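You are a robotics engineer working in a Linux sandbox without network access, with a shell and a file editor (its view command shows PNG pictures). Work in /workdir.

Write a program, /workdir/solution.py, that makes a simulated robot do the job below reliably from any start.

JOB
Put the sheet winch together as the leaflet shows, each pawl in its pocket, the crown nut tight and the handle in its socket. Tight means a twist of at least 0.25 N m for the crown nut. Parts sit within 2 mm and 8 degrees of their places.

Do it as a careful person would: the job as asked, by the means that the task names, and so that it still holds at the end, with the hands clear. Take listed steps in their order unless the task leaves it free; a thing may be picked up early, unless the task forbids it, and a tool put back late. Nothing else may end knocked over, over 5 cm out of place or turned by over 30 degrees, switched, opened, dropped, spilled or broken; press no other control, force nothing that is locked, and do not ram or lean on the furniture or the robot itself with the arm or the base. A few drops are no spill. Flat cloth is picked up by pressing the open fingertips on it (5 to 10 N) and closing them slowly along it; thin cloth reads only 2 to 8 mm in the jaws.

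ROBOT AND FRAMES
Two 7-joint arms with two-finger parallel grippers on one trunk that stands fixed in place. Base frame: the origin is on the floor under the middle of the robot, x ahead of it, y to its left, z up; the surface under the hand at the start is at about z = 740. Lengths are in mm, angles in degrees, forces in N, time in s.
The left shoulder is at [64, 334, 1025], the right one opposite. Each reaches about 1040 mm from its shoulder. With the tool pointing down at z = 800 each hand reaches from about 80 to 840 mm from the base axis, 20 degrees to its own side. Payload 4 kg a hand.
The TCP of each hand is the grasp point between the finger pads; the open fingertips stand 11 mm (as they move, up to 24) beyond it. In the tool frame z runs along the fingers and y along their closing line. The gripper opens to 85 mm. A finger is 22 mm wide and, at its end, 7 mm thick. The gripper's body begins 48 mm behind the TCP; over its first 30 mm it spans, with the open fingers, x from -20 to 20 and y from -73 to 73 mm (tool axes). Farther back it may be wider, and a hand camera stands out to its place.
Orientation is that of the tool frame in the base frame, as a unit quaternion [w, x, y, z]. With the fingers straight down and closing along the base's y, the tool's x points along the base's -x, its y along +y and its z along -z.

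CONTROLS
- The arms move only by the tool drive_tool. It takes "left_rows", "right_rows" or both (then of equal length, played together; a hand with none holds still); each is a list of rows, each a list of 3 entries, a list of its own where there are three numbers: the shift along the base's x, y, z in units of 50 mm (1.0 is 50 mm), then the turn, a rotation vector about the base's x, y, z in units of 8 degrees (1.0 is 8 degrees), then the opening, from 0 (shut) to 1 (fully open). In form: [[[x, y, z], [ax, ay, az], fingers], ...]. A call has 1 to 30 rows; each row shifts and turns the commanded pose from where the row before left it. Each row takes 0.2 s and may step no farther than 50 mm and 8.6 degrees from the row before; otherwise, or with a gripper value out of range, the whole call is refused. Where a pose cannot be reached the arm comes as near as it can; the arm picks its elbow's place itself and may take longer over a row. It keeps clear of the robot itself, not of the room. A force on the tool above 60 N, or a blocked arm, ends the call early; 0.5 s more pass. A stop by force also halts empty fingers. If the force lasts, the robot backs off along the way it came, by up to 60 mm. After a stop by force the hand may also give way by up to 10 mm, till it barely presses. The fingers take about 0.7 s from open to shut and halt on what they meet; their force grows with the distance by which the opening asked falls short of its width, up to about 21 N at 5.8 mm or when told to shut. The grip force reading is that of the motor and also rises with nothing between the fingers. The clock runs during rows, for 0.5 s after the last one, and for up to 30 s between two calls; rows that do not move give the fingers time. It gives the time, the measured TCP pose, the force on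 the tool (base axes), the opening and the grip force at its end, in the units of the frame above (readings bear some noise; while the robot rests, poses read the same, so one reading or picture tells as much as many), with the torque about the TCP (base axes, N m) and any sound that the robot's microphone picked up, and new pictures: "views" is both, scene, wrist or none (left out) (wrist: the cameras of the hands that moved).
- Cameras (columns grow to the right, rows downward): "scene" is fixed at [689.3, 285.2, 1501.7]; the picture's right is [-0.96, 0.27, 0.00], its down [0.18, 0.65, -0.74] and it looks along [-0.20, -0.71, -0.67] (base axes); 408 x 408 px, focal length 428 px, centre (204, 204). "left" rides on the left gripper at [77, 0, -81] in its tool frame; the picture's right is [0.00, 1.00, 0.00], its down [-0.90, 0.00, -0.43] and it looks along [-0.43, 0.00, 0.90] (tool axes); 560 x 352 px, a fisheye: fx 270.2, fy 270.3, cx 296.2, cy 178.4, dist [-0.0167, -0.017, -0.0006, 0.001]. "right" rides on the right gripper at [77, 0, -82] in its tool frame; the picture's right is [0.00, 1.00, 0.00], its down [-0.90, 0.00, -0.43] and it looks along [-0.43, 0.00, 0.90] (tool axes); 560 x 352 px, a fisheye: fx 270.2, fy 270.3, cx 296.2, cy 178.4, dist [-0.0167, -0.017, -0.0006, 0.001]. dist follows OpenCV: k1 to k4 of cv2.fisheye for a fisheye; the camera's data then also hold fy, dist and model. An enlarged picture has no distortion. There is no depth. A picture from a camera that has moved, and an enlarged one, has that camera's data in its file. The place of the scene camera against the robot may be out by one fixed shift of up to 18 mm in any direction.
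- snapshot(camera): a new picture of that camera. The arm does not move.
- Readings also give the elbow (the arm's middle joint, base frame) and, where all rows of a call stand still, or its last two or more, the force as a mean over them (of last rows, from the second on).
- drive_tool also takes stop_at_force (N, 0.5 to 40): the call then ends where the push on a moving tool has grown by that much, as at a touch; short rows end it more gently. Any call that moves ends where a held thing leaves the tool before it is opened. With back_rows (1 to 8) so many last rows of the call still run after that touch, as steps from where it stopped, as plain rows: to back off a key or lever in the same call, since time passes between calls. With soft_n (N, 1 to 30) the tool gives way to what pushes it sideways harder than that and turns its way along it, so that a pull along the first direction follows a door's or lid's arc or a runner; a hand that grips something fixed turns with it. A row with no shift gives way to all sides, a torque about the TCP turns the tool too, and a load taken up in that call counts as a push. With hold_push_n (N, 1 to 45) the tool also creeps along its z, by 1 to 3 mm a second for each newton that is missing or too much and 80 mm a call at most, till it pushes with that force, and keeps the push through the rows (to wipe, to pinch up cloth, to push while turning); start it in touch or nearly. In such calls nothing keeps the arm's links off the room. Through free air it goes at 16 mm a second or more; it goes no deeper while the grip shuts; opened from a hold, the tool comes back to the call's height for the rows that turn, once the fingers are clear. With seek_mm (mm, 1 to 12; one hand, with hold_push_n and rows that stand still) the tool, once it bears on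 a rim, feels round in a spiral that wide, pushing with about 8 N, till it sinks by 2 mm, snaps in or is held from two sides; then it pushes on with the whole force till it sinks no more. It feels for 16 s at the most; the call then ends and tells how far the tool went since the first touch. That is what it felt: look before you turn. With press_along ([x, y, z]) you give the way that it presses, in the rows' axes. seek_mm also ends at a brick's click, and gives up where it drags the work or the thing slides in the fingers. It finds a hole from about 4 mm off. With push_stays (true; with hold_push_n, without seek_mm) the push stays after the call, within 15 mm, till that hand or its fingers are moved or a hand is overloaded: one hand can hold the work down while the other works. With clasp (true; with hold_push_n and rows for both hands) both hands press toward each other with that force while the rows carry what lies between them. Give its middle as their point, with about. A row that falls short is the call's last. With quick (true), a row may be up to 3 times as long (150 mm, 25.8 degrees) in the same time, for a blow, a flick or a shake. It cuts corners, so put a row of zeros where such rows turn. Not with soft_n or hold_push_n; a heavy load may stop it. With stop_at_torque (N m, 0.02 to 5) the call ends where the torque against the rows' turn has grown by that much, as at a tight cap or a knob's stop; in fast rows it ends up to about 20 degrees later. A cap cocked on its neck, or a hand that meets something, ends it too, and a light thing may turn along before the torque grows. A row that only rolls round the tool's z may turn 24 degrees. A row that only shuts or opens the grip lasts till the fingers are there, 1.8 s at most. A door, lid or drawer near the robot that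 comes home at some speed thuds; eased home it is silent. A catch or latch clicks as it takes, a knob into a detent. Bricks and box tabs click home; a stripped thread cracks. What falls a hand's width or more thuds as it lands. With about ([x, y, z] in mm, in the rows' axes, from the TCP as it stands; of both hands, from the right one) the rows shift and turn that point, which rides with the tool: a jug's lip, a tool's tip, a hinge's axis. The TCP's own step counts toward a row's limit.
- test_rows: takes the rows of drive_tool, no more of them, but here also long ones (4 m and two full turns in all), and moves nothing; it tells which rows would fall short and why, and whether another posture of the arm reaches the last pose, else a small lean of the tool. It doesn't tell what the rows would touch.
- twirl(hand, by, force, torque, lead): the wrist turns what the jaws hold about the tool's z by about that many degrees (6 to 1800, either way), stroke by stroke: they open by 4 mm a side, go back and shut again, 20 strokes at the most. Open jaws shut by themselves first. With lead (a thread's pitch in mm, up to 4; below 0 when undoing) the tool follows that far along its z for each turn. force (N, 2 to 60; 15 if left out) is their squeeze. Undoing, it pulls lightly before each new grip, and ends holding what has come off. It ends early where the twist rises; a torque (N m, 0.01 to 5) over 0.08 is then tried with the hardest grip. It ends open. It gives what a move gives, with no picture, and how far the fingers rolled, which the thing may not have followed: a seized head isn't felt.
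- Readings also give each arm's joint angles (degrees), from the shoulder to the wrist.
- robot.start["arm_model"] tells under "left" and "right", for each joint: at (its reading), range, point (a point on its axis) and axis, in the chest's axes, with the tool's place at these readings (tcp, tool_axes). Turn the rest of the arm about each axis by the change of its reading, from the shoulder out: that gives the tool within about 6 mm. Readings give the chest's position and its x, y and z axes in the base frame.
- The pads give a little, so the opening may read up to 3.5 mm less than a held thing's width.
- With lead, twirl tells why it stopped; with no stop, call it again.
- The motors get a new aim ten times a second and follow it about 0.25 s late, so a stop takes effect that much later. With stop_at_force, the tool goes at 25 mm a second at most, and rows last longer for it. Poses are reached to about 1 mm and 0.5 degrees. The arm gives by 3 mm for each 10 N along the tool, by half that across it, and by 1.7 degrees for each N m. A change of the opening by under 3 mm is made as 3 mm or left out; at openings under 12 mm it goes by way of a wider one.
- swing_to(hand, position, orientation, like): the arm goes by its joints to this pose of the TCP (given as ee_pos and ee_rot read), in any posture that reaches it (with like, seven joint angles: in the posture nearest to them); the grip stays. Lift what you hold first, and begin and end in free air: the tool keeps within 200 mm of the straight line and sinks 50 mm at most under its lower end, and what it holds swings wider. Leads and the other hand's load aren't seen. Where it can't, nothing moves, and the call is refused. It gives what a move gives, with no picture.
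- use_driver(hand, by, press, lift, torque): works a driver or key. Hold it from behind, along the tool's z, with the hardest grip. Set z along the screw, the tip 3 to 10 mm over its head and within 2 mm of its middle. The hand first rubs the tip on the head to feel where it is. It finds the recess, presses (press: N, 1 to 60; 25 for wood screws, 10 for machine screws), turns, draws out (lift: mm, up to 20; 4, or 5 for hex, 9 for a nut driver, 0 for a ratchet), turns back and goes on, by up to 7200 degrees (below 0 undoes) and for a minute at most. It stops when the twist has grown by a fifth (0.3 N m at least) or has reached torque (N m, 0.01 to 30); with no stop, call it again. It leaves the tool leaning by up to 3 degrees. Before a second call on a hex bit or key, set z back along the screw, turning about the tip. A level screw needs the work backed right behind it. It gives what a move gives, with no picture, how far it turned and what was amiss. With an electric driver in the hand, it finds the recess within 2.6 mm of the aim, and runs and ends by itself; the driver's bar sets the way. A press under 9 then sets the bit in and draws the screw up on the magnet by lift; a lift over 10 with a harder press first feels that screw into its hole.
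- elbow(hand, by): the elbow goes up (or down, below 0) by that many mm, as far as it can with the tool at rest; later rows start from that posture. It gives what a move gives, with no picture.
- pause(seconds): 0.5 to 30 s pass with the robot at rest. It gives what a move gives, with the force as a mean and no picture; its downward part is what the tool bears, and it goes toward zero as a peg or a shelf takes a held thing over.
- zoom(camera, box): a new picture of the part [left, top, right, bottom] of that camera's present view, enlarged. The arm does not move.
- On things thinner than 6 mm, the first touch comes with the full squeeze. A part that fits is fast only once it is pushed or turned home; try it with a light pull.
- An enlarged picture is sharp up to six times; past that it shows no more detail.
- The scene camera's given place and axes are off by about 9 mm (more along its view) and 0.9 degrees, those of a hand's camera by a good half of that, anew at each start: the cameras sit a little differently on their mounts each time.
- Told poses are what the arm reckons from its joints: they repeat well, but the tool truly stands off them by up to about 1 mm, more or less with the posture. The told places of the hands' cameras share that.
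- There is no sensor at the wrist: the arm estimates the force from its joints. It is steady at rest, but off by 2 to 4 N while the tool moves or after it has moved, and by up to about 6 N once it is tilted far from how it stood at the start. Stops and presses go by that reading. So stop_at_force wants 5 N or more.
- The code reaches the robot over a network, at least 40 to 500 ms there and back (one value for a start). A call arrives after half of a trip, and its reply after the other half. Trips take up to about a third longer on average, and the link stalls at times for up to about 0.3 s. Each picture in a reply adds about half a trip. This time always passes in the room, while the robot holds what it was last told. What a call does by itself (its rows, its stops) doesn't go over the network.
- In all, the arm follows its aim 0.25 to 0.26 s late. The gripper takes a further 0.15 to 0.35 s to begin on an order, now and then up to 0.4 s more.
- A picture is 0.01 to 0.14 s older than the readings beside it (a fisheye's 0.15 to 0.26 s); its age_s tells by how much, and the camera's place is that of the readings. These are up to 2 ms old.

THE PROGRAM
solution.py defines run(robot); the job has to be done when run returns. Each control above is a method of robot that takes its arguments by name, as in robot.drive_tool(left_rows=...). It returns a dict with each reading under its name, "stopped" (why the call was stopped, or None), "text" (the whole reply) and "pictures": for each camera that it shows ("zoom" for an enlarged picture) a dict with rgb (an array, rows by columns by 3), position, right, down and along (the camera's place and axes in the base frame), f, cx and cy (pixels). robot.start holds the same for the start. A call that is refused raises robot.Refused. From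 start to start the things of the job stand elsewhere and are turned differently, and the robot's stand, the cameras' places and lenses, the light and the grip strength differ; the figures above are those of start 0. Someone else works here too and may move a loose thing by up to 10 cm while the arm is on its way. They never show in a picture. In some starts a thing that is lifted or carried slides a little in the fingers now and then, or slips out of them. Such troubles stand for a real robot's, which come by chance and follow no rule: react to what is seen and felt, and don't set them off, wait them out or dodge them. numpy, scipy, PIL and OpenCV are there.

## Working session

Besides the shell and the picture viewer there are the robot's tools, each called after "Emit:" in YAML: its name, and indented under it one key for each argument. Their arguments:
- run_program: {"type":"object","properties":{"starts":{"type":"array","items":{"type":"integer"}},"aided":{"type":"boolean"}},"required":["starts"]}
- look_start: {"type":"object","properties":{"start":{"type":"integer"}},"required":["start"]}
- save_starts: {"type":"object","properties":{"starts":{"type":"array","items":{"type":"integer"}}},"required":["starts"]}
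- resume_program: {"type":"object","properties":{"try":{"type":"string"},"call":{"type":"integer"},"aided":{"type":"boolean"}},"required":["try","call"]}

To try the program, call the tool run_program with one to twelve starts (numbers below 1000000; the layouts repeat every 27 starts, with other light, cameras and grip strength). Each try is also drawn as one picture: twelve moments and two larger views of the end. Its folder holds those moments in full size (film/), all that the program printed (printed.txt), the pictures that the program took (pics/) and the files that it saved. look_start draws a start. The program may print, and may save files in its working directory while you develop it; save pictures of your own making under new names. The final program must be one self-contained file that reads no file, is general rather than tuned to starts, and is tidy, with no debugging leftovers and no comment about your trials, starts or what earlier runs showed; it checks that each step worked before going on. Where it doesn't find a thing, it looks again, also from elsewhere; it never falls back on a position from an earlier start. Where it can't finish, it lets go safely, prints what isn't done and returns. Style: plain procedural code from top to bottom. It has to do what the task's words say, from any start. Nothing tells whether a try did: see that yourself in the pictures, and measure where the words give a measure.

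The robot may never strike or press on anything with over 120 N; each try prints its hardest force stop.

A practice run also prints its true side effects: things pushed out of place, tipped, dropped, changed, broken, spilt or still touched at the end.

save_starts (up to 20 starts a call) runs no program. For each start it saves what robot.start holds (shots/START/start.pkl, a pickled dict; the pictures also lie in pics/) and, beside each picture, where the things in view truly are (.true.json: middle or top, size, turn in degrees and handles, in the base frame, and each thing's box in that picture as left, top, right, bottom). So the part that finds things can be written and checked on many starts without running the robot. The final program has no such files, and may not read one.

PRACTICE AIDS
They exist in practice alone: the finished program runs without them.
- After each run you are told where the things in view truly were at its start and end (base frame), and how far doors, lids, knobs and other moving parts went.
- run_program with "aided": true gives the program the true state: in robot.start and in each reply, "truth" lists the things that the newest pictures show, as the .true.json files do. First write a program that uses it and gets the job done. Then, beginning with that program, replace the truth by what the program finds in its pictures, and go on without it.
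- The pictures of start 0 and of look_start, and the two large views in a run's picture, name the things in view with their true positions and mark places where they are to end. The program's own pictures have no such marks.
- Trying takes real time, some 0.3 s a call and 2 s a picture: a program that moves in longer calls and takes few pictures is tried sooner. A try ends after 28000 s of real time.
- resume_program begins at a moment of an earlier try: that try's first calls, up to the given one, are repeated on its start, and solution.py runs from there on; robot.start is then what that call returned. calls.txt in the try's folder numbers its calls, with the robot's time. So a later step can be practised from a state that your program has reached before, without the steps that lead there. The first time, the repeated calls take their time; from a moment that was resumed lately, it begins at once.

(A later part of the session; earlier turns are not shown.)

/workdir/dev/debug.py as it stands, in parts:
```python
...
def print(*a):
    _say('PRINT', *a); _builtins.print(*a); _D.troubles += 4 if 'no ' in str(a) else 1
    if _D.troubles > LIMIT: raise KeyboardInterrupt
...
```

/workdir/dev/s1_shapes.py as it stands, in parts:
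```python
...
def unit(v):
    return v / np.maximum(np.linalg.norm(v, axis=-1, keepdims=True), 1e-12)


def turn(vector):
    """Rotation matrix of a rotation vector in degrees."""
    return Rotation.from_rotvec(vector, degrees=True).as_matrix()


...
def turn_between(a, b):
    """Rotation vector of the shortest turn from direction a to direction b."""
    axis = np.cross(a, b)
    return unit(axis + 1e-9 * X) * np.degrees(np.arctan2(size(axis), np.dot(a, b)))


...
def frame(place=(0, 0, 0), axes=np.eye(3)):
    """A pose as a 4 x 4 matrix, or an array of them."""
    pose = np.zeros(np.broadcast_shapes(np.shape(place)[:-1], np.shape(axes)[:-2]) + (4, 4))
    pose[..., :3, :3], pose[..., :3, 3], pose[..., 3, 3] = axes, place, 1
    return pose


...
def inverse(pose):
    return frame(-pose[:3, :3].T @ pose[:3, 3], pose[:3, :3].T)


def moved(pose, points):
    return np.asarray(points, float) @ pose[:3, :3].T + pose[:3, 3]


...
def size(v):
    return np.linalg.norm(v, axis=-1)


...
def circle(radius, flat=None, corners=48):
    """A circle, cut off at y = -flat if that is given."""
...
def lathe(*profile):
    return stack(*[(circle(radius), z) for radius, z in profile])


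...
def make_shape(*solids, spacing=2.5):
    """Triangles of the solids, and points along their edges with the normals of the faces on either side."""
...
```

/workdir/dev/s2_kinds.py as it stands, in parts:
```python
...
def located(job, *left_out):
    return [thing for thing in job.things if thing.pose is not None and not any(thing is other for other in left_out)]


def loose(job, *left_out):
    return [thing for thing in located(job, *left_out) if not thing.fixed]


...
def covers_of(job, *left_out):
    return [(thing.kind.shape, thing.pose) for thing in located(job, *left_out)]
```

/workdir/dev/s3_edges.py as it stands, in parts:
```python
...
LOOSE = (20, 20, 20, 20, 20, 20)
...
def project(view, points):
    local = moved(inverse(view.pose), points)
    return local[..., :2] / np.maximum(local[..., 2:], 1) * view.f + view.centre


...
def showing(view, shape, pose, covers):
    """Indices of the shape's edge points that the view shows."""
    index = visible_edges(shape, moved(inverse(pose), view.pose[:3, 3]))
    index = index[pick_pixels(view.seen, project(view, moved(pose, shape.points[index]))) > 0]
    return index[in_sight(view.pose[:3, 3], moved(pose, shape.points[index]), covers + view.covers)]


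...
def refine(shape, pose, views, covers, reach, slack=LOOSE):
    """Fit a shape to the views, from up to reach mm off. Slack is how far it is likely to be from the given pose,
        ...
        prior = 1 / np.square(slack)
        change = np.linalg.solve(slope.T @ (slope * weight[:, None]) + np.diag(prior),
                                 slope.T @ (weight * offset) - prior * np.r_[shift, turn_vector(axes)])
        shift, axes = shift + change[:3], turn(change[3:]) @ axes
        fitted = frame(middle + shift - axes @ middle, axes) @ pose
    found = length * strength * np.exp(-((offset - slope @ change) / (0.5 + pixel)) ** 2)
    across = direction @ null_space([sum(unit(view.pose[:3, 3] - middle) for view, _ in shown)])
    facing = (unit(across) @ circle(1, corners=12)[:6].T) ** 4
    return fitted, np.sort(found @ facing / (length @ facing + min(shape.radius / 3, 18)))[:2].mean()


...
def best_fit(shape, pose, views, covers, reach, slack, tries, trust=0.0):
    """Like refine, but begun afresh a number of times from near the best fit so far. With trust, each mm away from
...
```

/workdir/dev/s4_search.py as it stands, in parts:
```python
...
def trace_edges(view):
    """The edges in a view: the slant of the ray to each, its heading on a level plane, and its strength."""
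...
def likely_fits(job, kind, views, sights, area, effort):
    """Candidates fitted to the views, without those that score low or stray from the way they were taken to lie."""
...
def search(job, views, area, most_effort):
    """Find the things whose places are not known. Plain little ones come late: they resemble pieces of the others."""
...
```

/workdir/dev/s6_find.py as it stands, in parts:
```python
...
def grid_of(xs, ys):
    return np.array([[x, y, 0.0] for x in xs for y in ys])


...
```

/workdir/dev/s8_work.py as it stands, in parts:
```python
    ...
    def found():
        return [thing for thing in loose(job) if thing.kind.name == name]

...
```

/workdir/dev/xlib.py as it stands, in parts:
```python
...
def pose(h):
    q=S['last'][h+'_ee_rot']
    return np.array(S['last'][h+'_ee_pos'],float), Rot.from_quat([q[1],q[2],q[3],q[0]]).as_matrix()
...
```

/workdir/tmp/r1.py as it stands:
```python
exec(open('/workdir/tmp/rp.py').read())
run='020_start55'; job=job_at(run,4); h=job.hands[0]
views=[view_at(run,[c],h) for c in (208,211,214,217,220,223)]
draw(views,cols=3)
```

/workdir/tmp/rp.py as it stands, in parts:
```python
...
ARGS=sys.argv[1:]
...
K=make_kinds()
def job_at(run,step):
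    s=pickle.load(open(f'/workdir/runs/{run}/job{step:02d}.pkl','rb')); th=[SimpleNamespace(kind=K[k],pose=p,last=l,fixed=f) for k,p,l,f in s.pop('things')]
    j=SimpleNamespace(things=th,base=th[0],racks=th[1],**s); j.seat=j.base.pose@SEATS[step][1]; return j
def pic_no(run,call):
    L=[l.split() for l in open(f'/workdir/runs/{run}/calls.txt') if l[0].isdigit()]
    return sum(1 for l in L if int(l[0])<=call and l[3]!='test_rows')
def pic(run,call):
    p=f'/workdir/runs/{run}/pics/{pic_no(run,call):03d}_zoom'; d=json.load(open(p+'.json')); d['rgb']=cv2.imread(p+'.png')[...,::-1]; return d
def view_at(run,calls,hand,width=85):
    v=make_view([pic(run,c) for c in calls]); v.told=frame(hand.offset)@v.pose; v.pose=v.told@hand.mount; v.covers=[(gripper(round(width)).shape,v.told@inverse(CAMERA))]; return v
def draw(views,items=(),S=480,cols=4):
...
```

View /workdir/tmp/m.png

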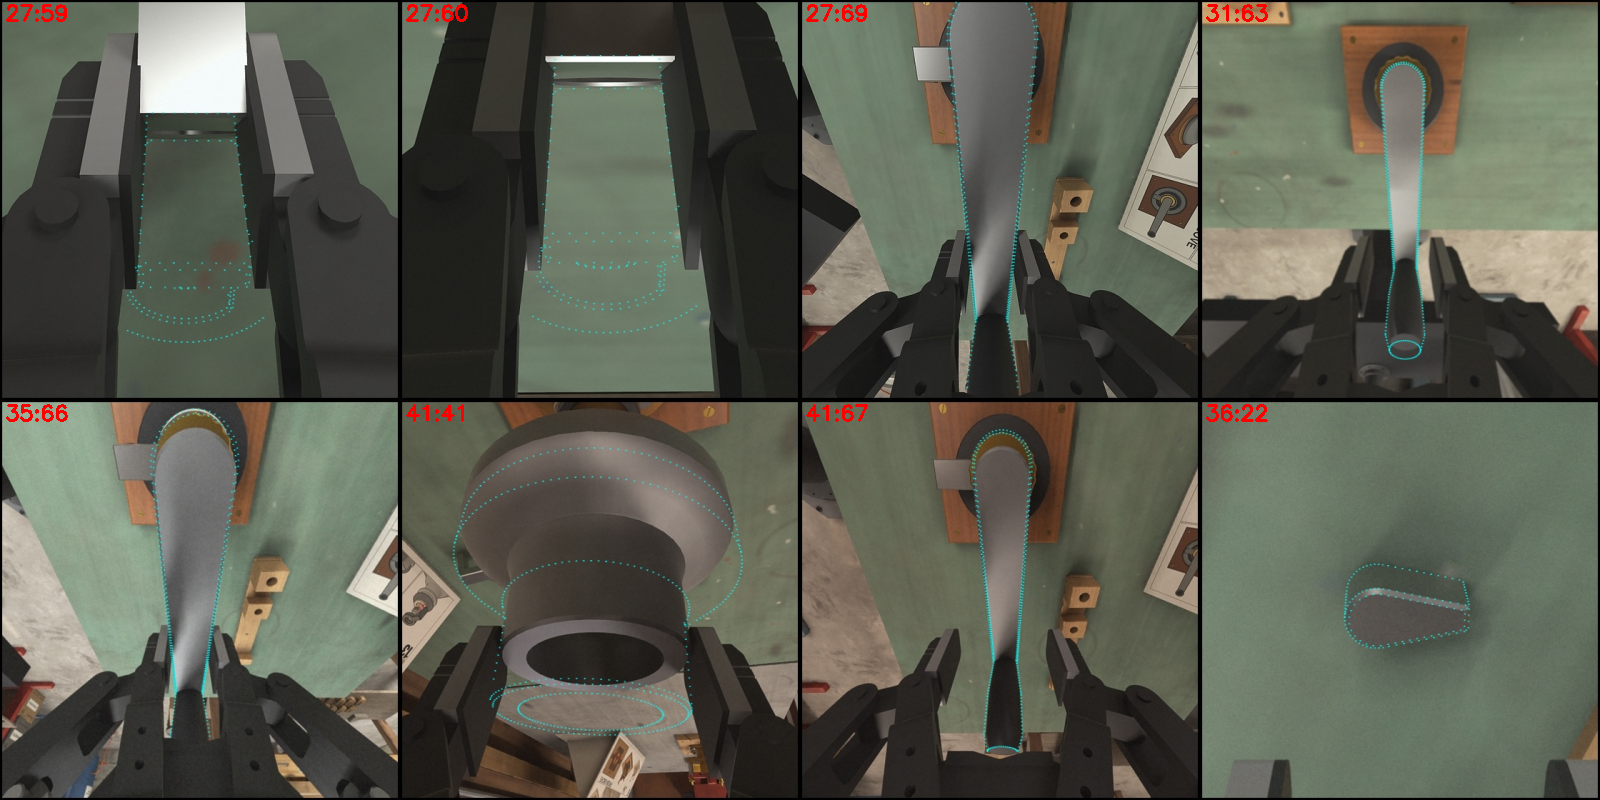

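```bash
cd /workdir && python - <<'E'
s=open('tmp/rp.py').read()
s=s.replace("    return sum(1 for l in L if int(l[0])<=call and l[3]!='test_rows')","    return sorted(int(os.path.basename(p).split('_')[0]) for p in glob.glob(f'/workdir/runs/{run}/pics/*_zoom.png'))[[int(l[0]) for l in L if l[3]=='zoom'].index(call)]")
open('tmp/rp.py','w').write(s)
E
rm tmp/m.png; export OMP_NUM_THREADS=1; python tmp/r1.py
```

```text
(no output)
```

View /workdir/tmp/m.png

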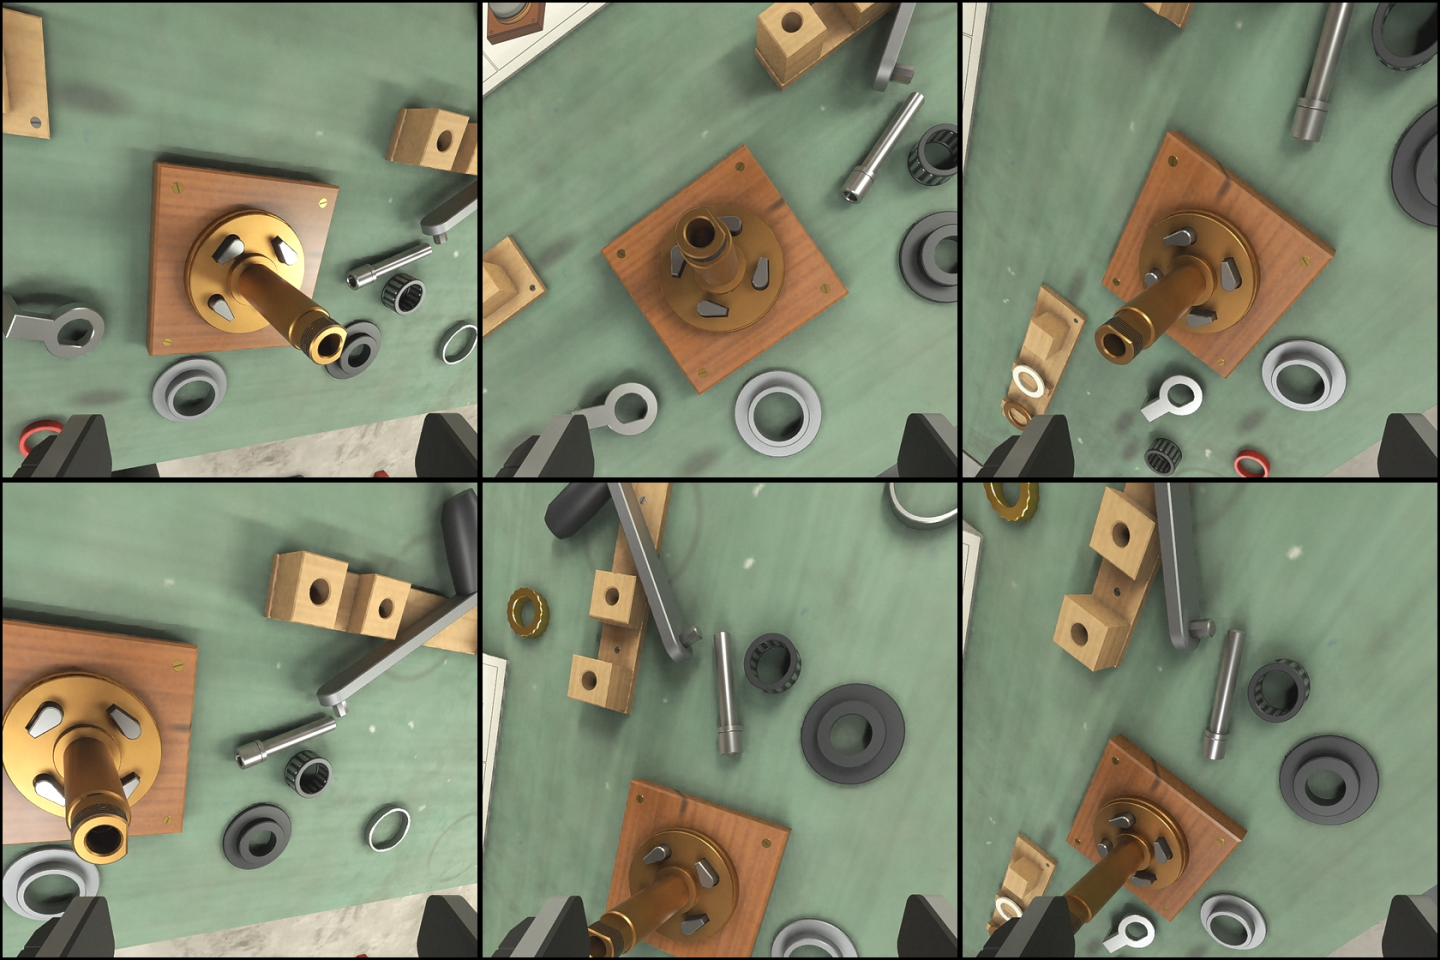

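```bash
cd /workdir && grep -n -A14 'def winch_spindle' dev/s1_shapes.py; cat > tmp/r1.py <<'E'
exec(open('/workdir/tmp/rp.py').read())
run='020_start55'; job=job_at(run,4); h=job.hands[0]
views=[view_at(run,[c],h) for c in (217,220,223)]
k=K['spindle']; print(k.rests)
for t in job.things:
    if t.kind is k or t.kind.name=='roller bearing' and t.pose[0,3]>500: t.pose=None
old=DEBUG; fits=[]
def DEBUG(what,*a):
    if what=='fit' and a[0] is k and size(moved(a[1],k.shape.middle)-[637,356,749])<40: print('fit',moved(a[1],k.shape.middle),a[1][:3,2],a[1][2,:3],round(a[2],2),a[3]); fits.append((a[2],a[1]))
    else: old(what,*a)
spot=np.array([601.8,389.5,755]); search(job,views,spot+grid_of(range(-120,121,40),range(-120,121,40)),2)
draw(views,[(k.shape,max(fits,key=lambda f:f[0])[1])] if fits else [],S=700)
im=cv2.imread('m.png'); cv2.imwrite('m.png',np.hstack([im[200:480,x+200:x+520] for x in (0,700,1400)]))
E
export OMP_NUM_THREADS=1; python tmp/r1.py
```

```text
252:def winch_spindle():
253-    return make_shape(lathe((0, 0), (6.2, 0), (7, 0.8), (7, 75), (9.3, 75), (10, 75.7), (10, 96.2), (9.2, 97), (6.95, 97),
254-                            (6.15, 96.2), (6.15, 80), (0, 80)))
255-
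256-
257-def racks():
258-    """The two wooden racks that are screwed down beside the base, in the base's frame."""
259-    return make_shape(block(80, 140, 140, 400, 0, 6.5), block(91, 121, 160, 200, 6, 35), block(81, 139, 266, 284, 6, 16.5),
260-                      block(81, 139, 351, 369, 6, 16.5), block(100, 140, -400, -130, 0, 6.5),
261-                      block(100, 140, -168, -132, 6, 38.5), block(100, 140, -238, -202, 6, 27),
262-                      block(100, 140, -380, -360, 6, 26.5))
263-
264-
265-def slab(half, *corners):
266-    """A convex outline in y and z, drawn out along x."""
[[-0.4  0.9  0. ]
 [ 0.   0.  -1. ]
 [ 0.   0.   1. ]]
   0 c0 t0 found roller bearing [637.3 317.2 751.1] up [-0.  0.  1.] 0.55 0
fit [640.  364.9 752.2] [-0.9  0.3  0. ] [-0.1  1.   0. ] 0.15 1
fit [659.8 354.8 751.4] [ 0.9 -0.4 -0.1] [-0.5  0.9 -0.1] 0.08 1
fit [642.2 326.2 756.4] [ 0.8  0.4 -0.4] [-0.4  0.8 -0.4] 0.02 1
fit [639.1 360.9 748.3] [-0.9  0.4  0.1] [ 0.4 -0.9  0.1] 0.24 2
fit [636.  352.4 757.3] [-0.9  0.4  0. ] [1.  0.3 0. ] 0.07 2
```

View /workdir/tmp/m.png

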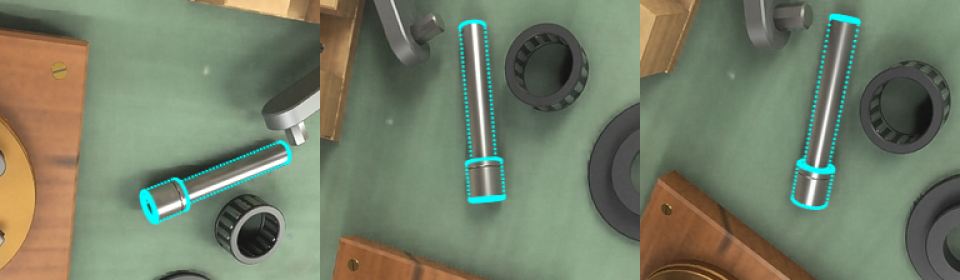

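```bash
cd /workdir && cat > tmp/r2.py <<'E'
exec(open('/workdir/tmp/rp.py').read())
run='020_start55'; job=job_at(run,4); h=job.hands[0]
views=[view_at(run,[c],h) for c in (217,220,223,211,214)]
k=K['spindle']; R=turn(turn_between(Z,unit(np.array([-.91,.41,.04])))); p=frame(np.array([637,357,749.])-R@k.shape.middle,R)
p,s=best_fit(k.shape,p,views,[],4,LOOSE,20); print(moved(p,k.shape.middle),p[:3,2],s,[round(refine(k.shape,p,[v],[],.5,[.1]*6)[1],2) for v in views])
ims=[]
for v in views[:3]+views[4:]:
  for ov in (0,1):
    a,b=project(v,moved(p,np.array([0*Z,97*Z]))); d=(b-a)/size(b-a)**2*560; M=np.array([[d[0],d[1],0],[-d[1],d[0],0]]); M[:,2]=[60,100]-M[:,:2]@a
    im=cv2.warpAffine(v.rgb[...,::-1].copy(),M,(700,200),flags=cv2.INTER_CUBIC)
    if ov:
        for u in project(v,moved(p,k.shape.points[showing(v,k.shape,p,[])])): cv2.circle(im,tuple(int(x) for x in M@np.r_[u,1]),1,(0,0,255),-1)
    ims.append(im)
cv2.imwrite('m.png',np.vstack([np.hstack(ims[i:i+2]) for i in range(0,len(ims),2)]))
E
export OMP_NUM_THREADS=1; rm tmp/m.png; python tmp/r2.py
```

```text
[639.  360.9 748.5] [-0.9  0.4  0. ] 0.2620177975854836 [np.float64(0.27), np.float64(0.16), np.float64(0.21), np.float64(0.25), np.float64(0.21)]
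```

View /workdir/tmp/m.png

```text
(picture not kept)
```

```bash
cd /workdir && sed -n 1,251p dev/s1_shapes.py
```

```text
import itertools
from contextlib import suppress
from functools import lru_cache
from types import SimpleNamespace

import cv2
import numpy as np
from numpy.lib.stride_tricks import sliding_window_view
from scipy.linalg import null_space
from scipy.optimize import least_squares
from scipy.sparse import csr_matrix
from scipy.spatial import ConvexHull, cKDTree
from scipy.spatial.transform import Rotation

X, Y, Z = np.eye(3)


# ---------------------------------------------------------------- poses

def unit(v):
    return v / np.maximum(np.linalg.norm(v, axis=-1, keepdims=True), 1e-12)


def turn(vector):
    """Rotation matrix of a rotation vector in degrees."""
    return Rotation.from_rotvec(vector, degrees=True).as_matrix()


def turn_vector(matrix):
    return Rotation.from_matrix(matrix).as_rotvec(degrees=True)


def turn_between(a, b):
    """Rotation vector of the shortest turn from direction a to direction b."""
    axis = np.cross(a, b)
    return unit(axis + 1e-9 * X) * np.degrees(np.arctan2(size(axis), np.dot(a, b)))


def angle_between(a, b):
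    return np.degrees(np.arccos(np.clip(np.sum(unit(a) * unit(b), axis=-1), -1, 1)))


def bearing(v):
    return np.degrees(np.arctan2(v[..., 1], v[..., 0]))


def wrap(angle):
    return (angle + 180) % 360 - 180


def frame(place=(0, 0, 0), axes=np.eye(3)):
    """A pose as a 4 x 4 matrix, or an array of them."""
    pose = np.zeros(np.broadcast_shapes(np.shape(place)[:-1], np.shape(axes)[:-2]) + (4, 4))
    pose[..., :3, :3], pose[..., :3, 3], pose[..., 3, 3] = axes, place, 1
    return pose


def spun(vector):
    return frame(axes=turn(vector))


def inverse(pose):
    return frame(-pose[:3, :3].T @ pose[:3, 3], pose[:3, :3].T)


def moved(pose, points):
    return np.asarray(points, float) @ pose[:3, :3].T + pose[:3, 3]


def swept(poses, points):
    """The points at each of an array of poses."""
    return points @ np.swapaxes(poses[..., :3, :3], -1, -2) + poses[..., None, :3, 3]


def size(v):
    return np.linalg.norm(v, axis=-1)


def times(amounts, direction):
    return np.multiply.outer(np.asarray(amounts, float), direction)


# ---------------------------------------------------------------- shapes
# A solid is a stack of closed rings of vertices; a shape is a list of solids.

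def circle(radius, flat=None, corners=48):
    """A circle, cut off at y = -flat if that is given."""
    angle = np.arange(corners) * 2 * np.pi / corners
    outline = radius * np.c_[np.cos(angle), np.sin(angle)]
    if flat:
        cut = np.flatnonzero(outline[:, 1] < -flat + 0.04 * radius)
        half = np.sqrt(radius ** 2 - flat ** 2)
        outline[cut] = np.c_[np.linspace(-half, half, len(cut)), np.full(len(cut), -flat)]
    return outline


def rectangle(x0, x1, y0, y1):
    return np.array([[x0, y0], [x1, y0], [x1, y1], [x0, y1]], float)


def inset(outline, by):
    along = unit(np.roll(outline, -1, 0) - outline)
    inward = np.c_[-along[:, 1], along[:, 0]]
    both = inward + np.roll(inward, 1, 0)
    return outline + by * both / np.sum(both * inward, 1, keepdims=True)


def stack(*levels):
    return np.array([np.c_[outline, np.full(len(outline), z)] for outline, z in levels])


def lathe(*profile):
    return stack(*[(circle(radius), z) for radius, z in profile])


def prism(outline, z0, z1, chamfer=0):
    middle = 0 * outline + outline.mean(0)
    if not chamfer:
        return stack((middle, z0), (outline, z0), (outline, z1), (middle, z1))
    inner = inset(outline, chamfer)
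    return stack((middle, z0), (inner, z0), (outline, z0 + chamfer), (outline, z1 - chamfer), (inner, z1), (middle, z1))


def block(x0, x1, y0, y1, z0, z1, chamfer=0):
    return prism(rectangle(x0, x1, y0, y1), z0, z1, chamfer)


def tube(bore, outside, height, lead_in, chamfer):
    mouth, face = inset(bore, -lead_in), inset(outside, chamfer)
    return stack((mouth, 0), (face, 0), (outside, chamfer), (outside, height - chamfer), (face, height),
                 (mouth, height), (bore, height - lead_in), (bore, lead_in), (mouth, 0))


def make_shape(*solids, spacing=2.5):
    """Triangles of the solids, and points along their edges with the normals of the faces on either side."""
    vertices, triangles, edges, sides = [], [], [], []
    for rings in solids:
        index = sum(map(len, vertices)) + np.arange(rings[..., 0].size).reshape(rings.shape[:2])
        after, ahead = np.roll(index, -1, 1), np.roll(rings, -1, 1)
        normal = unit(np.cross(ahead[1:] - rings[:-1], rings[1:] - ahead[:-1]))
        first = 0 if np.allclose(rings[0], rings[-1]) else 1
        vertices.append(rings.reshape(-1, 3))
        triangles += [np.stack([index[:-1], after[:-1], after[1:]], -1), np.stack([index[:-1], after[1:], index[1:]], -1)]
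        edges += [np.stack([index[first:-1], after[first:-1]], -1), np.stack([index[:-1], index[1:]], -1)]
        sides += [np.stack([np.roll(normal, 1, 0), normal], -2)[first:], np.stack([np.roll(normal, 1, 1), normal], -2)]
    vertices = np.concatenate(vertices)
    triangles = vertices[np.concatenate([t.reshape(-1, 3) for t in triangles])]
    edges = np.concatenate([e.reshape(-1, 2) for e in edges])
    sides = np.concatenate([s.reshape(-1, 2, 3) for s in sides])
    facing = np.cross(triangles[:, 1] - triangles[:, 0], triangles[:, 2] - triangles[:, 0])
    real = np.linalg.norm(facing, axis=1) > 1e-6
    span = vertices[edges[:, 1]] - vertices[edges[:, 0]]
    length = np.linalg.norm(span, axis=1)
    count = np.ceil(length / spacing - 1e-6).astype(int)
    edge = np.repeat(np.arange(len(edges)), count)
    share = (np.arange(len(edge)) - (np.cumsum(count) - count)[edge] + 0.5) / count[edge]
    middle = (vertices.min(0) + vertices.max(0)) / 2
    return SimpleNamespace(vertices=vertices, triangles=triangles[real], facing=unit(facing[real]),
                           points=vertices[edges[edge, 0]] + share[:, None] * span[edge], along=unit(span[edge]),
                           sides=sides[edge], length=length[edge] / count[edge],
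                           crease=np.sum(sides[edge, 0] * sides[edge, 1], 1) < 0.88,
                           middle=middle, radius=size(vertices - middle).max(), sketches={})


def surface(shape, spacing):
    """Points all over the shape, about that far apart."""
    corners = shape.triangles
    area = size(np.cross(corners[:, 1] - corners[:, 0], corners[:, 2] - corners[:, 0])) / 2
    corners = np.repeat(corners, np.ceil(5 * area / spacing ** 2).astype(int), 0)
    shares = np.random.default_rng(0).dirichlet(np.ones(3), len(corners))
    points = np.r_[shape.vertices, shape.points[shape.crease], np.einsum("ni,nij->nj", shares, corners)]
    return points[np.unique(np.floor(points / spacing) @ [1, 2 ** 12, 2 ** 24], return_index=True)[1]]


def hidden_by(shape, eye, points):
    """Which points lie behind the shape as seen from the eye, all in the shape's frame."""
    corners = shape.triangles - eye
    corners = corners[np.sum(corners[:, 0] * shape.facing, 1) < -1e-3]
    planes = np.cross(np.roll(corners, -1, 1), np.roll(corners, -2, 1))
    planes /= np.sum(planes[:, :1] * corners[:, :1], 2, keepdims=True)
    rays = points - eye
    a, b, c = planes.transpose(1, 0, 2).astype(np.float32) @ (rays - 0.5 * unit(rays)).T.astype(np.float32)
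    return ((a >= 0) & (b >= 0) & (c >= 0) & (a + b + c > 1)).any(0)


def visible_edges(shape, eye):
    """Indices of the edge points that show from the eye: creases and outlines."""
    front = np.einsum("nij,nj->ni", shape.sides, eye - shape.points) > 0
    index = np.flatnonzero((front[:, 0] != front[:, 1]) | (shape.crease & front[:, 0]))
    return index[~hidden_by(shape, eye, shape.points[index] + 0.02 * shape.sides[index].sum(1))]


def teardrop(radius, tip, tip_half):
    """The outline of a pawl or its pocket: round at -y, tapering to a blunt tip at +y."""
    points = np.r_[circle(radius, corners=24) - [0, 5], [[tip_half, tip], [-tip_half, tip]]]
    return points[ConvexHull(points).vertices]


def ring(bore, outside, height, chamfer=0.7):
    return make_shape(tube(circle(bore), circle(outside), height, chamfer, chamfer))


def jaw(bore, hub, height):
    return make_shape(lathe((bore, 0), (37.2, 0), (38, 0.8), (38, 4), (37, 5), (hub, 5), (hub, height - 1),
                            (hub - 1, height), (bore, height), (bore, 0)))


def winch_base():
    """Origin on the bench under the post; x leads away from the bench's front, the post's flat faces -y."""
    neck, pocket = circle(13.05, flat=10.25), teardrop(6.6, 12.6, 3.1) + [33.5, 0]
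    solids = [block(-75, 75, -75, 75, -2, 20, 2),
              lathe((52, 20), (52, 26.8), (50.9, 27.9), (50.2, 27.9), (50.2, 32.4), (49.6, 33), (21, 33), (21, 40.4),
                    (20.4, 41), (15, 41), (15, 124.5), (14, 125.5), (0, 125.5)),
              stack((neck, 125.5), (neck, 145), (inset(neck, 1), 146), (circle(8.4), 146), (circle(7.4), 145),
                    (circle(7.4), 125.5))]
    for quarter in range(4):
        place = spun((45 + 90 * quarter) * Z)
        solids.append(moved(place, stack((inset(pocket, -2), 33.3), (inset(pocket, -0.6), 33.02), (pocket, 32.75), (pocket, 28))))
        solids.append(moved(place, prism(circle(3.8, corners=16) + [86.3, 0], 19, 20.3)))
    return make_shape(*solids)


def feeder_arm():
    outline = circle(23)
    outline[21:28] = [[-21.17, 9], [-35, 9], [-47, 9], [-47, 0], [-47, -9], [-35, -9], [-21.17, -9]]
    leg = rectangle(-47, -41, -9, 9)
    return make_shape(tube(circle(13.35, flat=10.55), outline, 9, 0.7, 0.7), prism(leg, -26, 1.4, 0.7)[:4])


def winch_handle():
    half_round = circle(1, corners=28)[7:22]
    return make_shape(prism(np.r_[14 * half_round, [150, 0] - 11 * half_round], 0, 11, 1),
                      prism(circle(6, corners=8), -16, 1, 0.8),
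                      lathe((10.7, 11), (13.4, 40), (13.4, 70), (10, 80), (0, 80)) + [150, 0, 0])


def crown_nut():
    flutes = circle(1, corners=72) * np.tile([22.3, 21.7, 21.2, 21.7], 18)[:, None]
    return make_shape(tube(circle(13.35, corners=72), flutes, 11, 0.6, 0.6))


def winch_drum():
    return make_shape(lathe((20.95, 10), (45, 10), (45, 0), (49, 0), (49, 11), (31, 24), (29, 29.5), (29, 56), (28, 57),
                            (20.95, 57), (20.95, 10)))


def roller_bearing():
    return make_shape(lathe((16.6, 0), (19.9, 0), (20.5, 0.7), (20.5, 21.3), (19.9, 22), (16.6, 22), (16.1, 21.4),
                            (16.1, 0.6), (16.6, 0)))
```

```bash
cd /workdir && cat > tmp/r2.py <<'E'
exec(open('/workdir/tmp/rp.py').read())
src=open('/workdir/dev/s3_edges.py').read().replace("    return fitted, np.sort(","    global LAST; LAST=(found@facing/(length@facing),length@facing, np.median(pixel))\n    return fitted, np.sort("); exec(src)
np.set_printoptions(precision=2)
run='020_start55'; job=job_at(run,4); h=job.hands[0]
views=[view_at(run,[c],h) for c in (217,220,223)]
L=[l.split() for l in open(f'/workdir/runs/{run}/calls.txt') if l[0].isdigit()]; zs=[int(l[0]) for l in L if l[3]=='zoom' and 223<int(l[0])<290]
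sv=[view_at(run,zs[i:i+6],h) for i in range(0,36,6)]
for name,sh in dict(old=K['spindle'].shape,
 groove=make_shape(lathe((0, 0), (6.2, 0), (7, 0.8), (7, 75), (9.3, 75), (10, 75.7),(10,78.4),(9.3,79),(10,79.7), (10, 96.2), (9.2, 97), (6.95, 97),(6.15, 96.2), (6.15, 80), (0, 80))),
 plain=make_shape(lathe((0, 0.2), (7, 0.2), (7, 75), (10, 75),(10,78.4),(9.3,79),(10,79.7), (10, 96.8), (6.4, 96.8), (6.4, 80), (0, 80))),
 plain2=make_shape(lathe((0, 0.2), (7, 0.2), (7, 75), (10, 75),(10,78.4),(8,78.4),(8,79.7),(10,79.7), (10, 96.8), (6.4, 96.8), (6.4, 80), (0, 80)))).items():
  for V in (views,sv):
    R=turn(turn_between(Z,unit(np.array([-.91,.41,.04])))); p=frame(np.array([639,361,749.])-R@sh.middle,R)
    p,s=best_fit(sh,p,V,[],3,LOOSE,6); refine(sh,p,V,[],.5); print(name,moved(p,sh.middle),round(s,2),*LAST)
E
export OMP_NUM_THREADS=1; python tmp/r2.py
```

```text
old [639.01 360.63 748.59] 0.25 [0.42 0.44 0.41 0.29 0.24 0.27] [411.05 558.39 358.98 341.66 386.94 256.92] 0.7082156317697921
old [638.86 360.77 748.41] 0.3 [0.55 0.53 0.44 0.32 0.3  0.44] [885.91 943.48 575.43 598.48 572.26 491.64] 0.46961275312795453
groove [638.95 360.71 748.82] 0.21 [0.42 0.44 0.38 0.23 0.19 0.23] [426.04 564.38 402.67 467.24 536.12 333.21] 0.7066853111327309
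groove [638.86 360.79 748.35] 0.31 [0.54 0.53 0.42 0.32 0.31 0.42] [914.02 975.08 680.62 810.99 773.79 582.36] 0.46902566616379104
plain [638.84 361.08 748.12] 0.19 [0.42 0.43 0.37 0.21 0.18 0.24] [417.24 559.65 358.53 346.74 391.3  260.68] 0.7075224733107908
plain [638.8  360.85 748.35] 0.31 [0.55 0.54 0.43 0.31 0.3  0.43] [871.84 930.77 570.52 621.59 595.35 485.35] 0.4689074337237465
plain2 [638.83 361.02 748.1 ] 0.19 [0.42 0.43 0.37 0.21 0.18 0.24] [413.44 558.01 354.44 338.53 383.5  254.84] 0.7076282015786469
plain2 [638.75 360.99 748.04] 0.31 [0.55 0.53 0.44 0.32 0.3  0.43] [870.75 929.33 559.79 601.69 577.07 476.59] 0.4695922283627266
```

```bash
cd /workdir && cat >> tmp/rp.py <<'E'
def survey_views(run,job,after=0,before=10**6):
    L=[l.split() for l in open(f'/workdir/runs/{run}/calls.txt') if l[0].isdigit()]; z=[int(l[0]) for l in L if l[3]=='zoom']; out=[]
    for c in z:
        if after<c<before and c-1 not in z and all(c+i in z for i in range(6)) and len(out)<8:
            p=np.array(pic(run,c)['position']); d=np.array(pic(run,c)['along']); p=p+d*(job.table-p[2])/d[2]
            best=None
            for h in [h for h in job.hands if h.calibrated]:
                v=view_at(run,range(c,c+6),h); s=sum(refine(t.kind.shape,t.pose,[v],[],.5,[.1]*6)[1] for t in located(job))
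                if best is None or s>best[0]: best=s,v
            out.append(best[1])
    return out
E
cat > tmp/r3.py <<'E'
exec(open('/workdir/tmp/rp.py').read())
np.set_printoptions(precision=2)
for run in ARGS:
    job=job_at(run,0); views=survey_views(run,job)
    real={}
    for t in loose(job): real[t.kind.name]=min(real.get(t.kind.name,1),refine(t.kind.shape,t.pose,views,covers_of(job,t),.5)[1])
    search(job,views,np.zeros((1,3)),0)
    area=moved(job.base.pose, grid_of(range(-200, 351, 25), range(-520, 521, 25))); sights=[(v,trace_edges(v)) for v in views]; FOUND=0; out=[]
    for n,k in list(K.items())[3:]:
        g=[max([f[0] for f in likely_fits(job,k,views,sights,area,e)],default=0) for e in (0,1,2)]
        out.append('%s %d:%d/%d/%d'%(n[:3]+n[-2:],100*real.get(n,0),*(100*np.array(g))))
    FOUND=.27; print(run[-2:],len(views),*out,flush=True)
E
export OMP_NUM_THREADS=1; (timeout 570 python tmp/r3.py 020_start55 020_start57 020_start65 > tmp/o1 2>&1 &  timeout 570 python tmp/r3.py 020_start56 020_start66 020_start72 > tmp/o2 2>&1; wait); cat tmp/o1 tmp/o2
```

```text
55 8 pawwl 37:8/46/48 spile 55:0/18/19 threr 66:9/9/0 rolng 57:4/20/11 beaer 72:4/13/14 druum 64:2/7/7 widaw 61:9/21/13 strng 67:10/20/20 croaw 68:9/21/14 nyler 64:10/11/0 feerm 56:6/10/8 crout 54:9/14/8 hanle 54:4/0/6
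56 8 pawwl 33:2/19/37 spile 51:0/10/6 threr 58:2/17/14 rolng 41:0/8/9 beaer 65:3/0/12 druum 50:0/0/0 widaw 57:3/17/17 strng 37:5/8/14 croaw 48:3/19/16 nyler 66:0/15/16 feerm 52:8/14/18 crout 57:0/0/0 hanle 54:0/17/10
```

```bash
cd /workdir && cat > tmp/r3.py <<'E'
exec(open('/workdir/tmp/rp.py').read())
for run in ARGS:
    job=job_at(run,0); views=survey_views(run,job)
    search(job,views,np.zeros((1,3)),0)
    area=moved(job.base.pose, grid_of(range(-200, 351, 25), range(-520, 521, 25))); sights=[(v,trace_edges(v)) for v in views]; FOUND=0.15; k=K['pawl']
    for e in (1,2):
        t0=time.time()
        for s,_,p in likely_fits(job,k,views,sights,area,e): print(run[-2:],e,round(s,2),moved(inverse(job.base.pose)@p,k.shape.middle),p[2,:3])
        print('time',round(time.time()-t0),flush=True)
import resource; print(resource.getrusage(0).ru_maxrss//1024,'MB',views[0].rgb.shape)
E
export OMP_NUM_THREADS=1; (timeout 570 python tmp/r3.py 020_start55 020_start57 020_start65 > tmp/o1 2>&1 &  timeout 570 python tmp/r3.py 020_start56 020_start66 020_start72 > tmp/o2 2>&1; wait); cat tmp/o1 tmp/o2
```

```text
55 1 0.46 [ 122.  -215.9   18.6] [-0. -0.  1.]
55 1 0.34 [ 122.3 -217.2   19.6] [ 0.1 -0.1  1. ]
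time 43
55 2 0.48 [ 118.6 -223.    19. ] [-0.2 -0.2  1. ]
55 2 0.46 [ 122.  -215.9   18.6] [-0. -0.  1.]
time 78
57 1 0.22 [ 124.5 -220.9   19.9] [ 0. -0.  1.]
time 37
57 2 0.28 [ 122.7 -223.    18.1] [-0.2 -0.1  1. ]
time 70
65 1 0.22 [ 115.1 -220.2   21.5] [-0.1  0.1  1. ]
65 1 0.21 [25.2 22.1 25.6] [-0. -0.  1.]
time 38
65 2 0.21 [25.2 22.1 25.6] [-0. -0.  1.]
time 93
909 MB (1200, 1867, 3)
time 46
56 2 0.38 [ 120.2 -218.4   17.6] [ 0.  -0.3  1. ]
time 70
time 38
66 2 0.39 [ 122.  -218.4   18.6] [ 0.2 -0.2  1. ]
time 82
72 1 0.29 [-301.7 -227.9   37.3] [ 0.9 -0.4  0.2]
72 1 0.26 [-304.9 -229.3   31.8] [ 0.9 -0.5  0.2]
72 1 0.23 [-303.7 -229.2   33.3] [ 0.9 -0.5  0.1]
time 36
72 2 0.44 [ 124.5 -222.5   18.7] [ 0.2 -0.   1. ]
72 2 0.36 [ 120.3 -222.8   16.3] [ 0.2 -0.5  0.9]
72 2 0.24 [-299.4 -220.9   41.9] [-0.6 -0.2  0.7]
72 2 0.29 [-294.5 -221.3   45.7] [ 0.6 -0.6  0.5]
time 81
913 MB (1200, 1867, 3)
```

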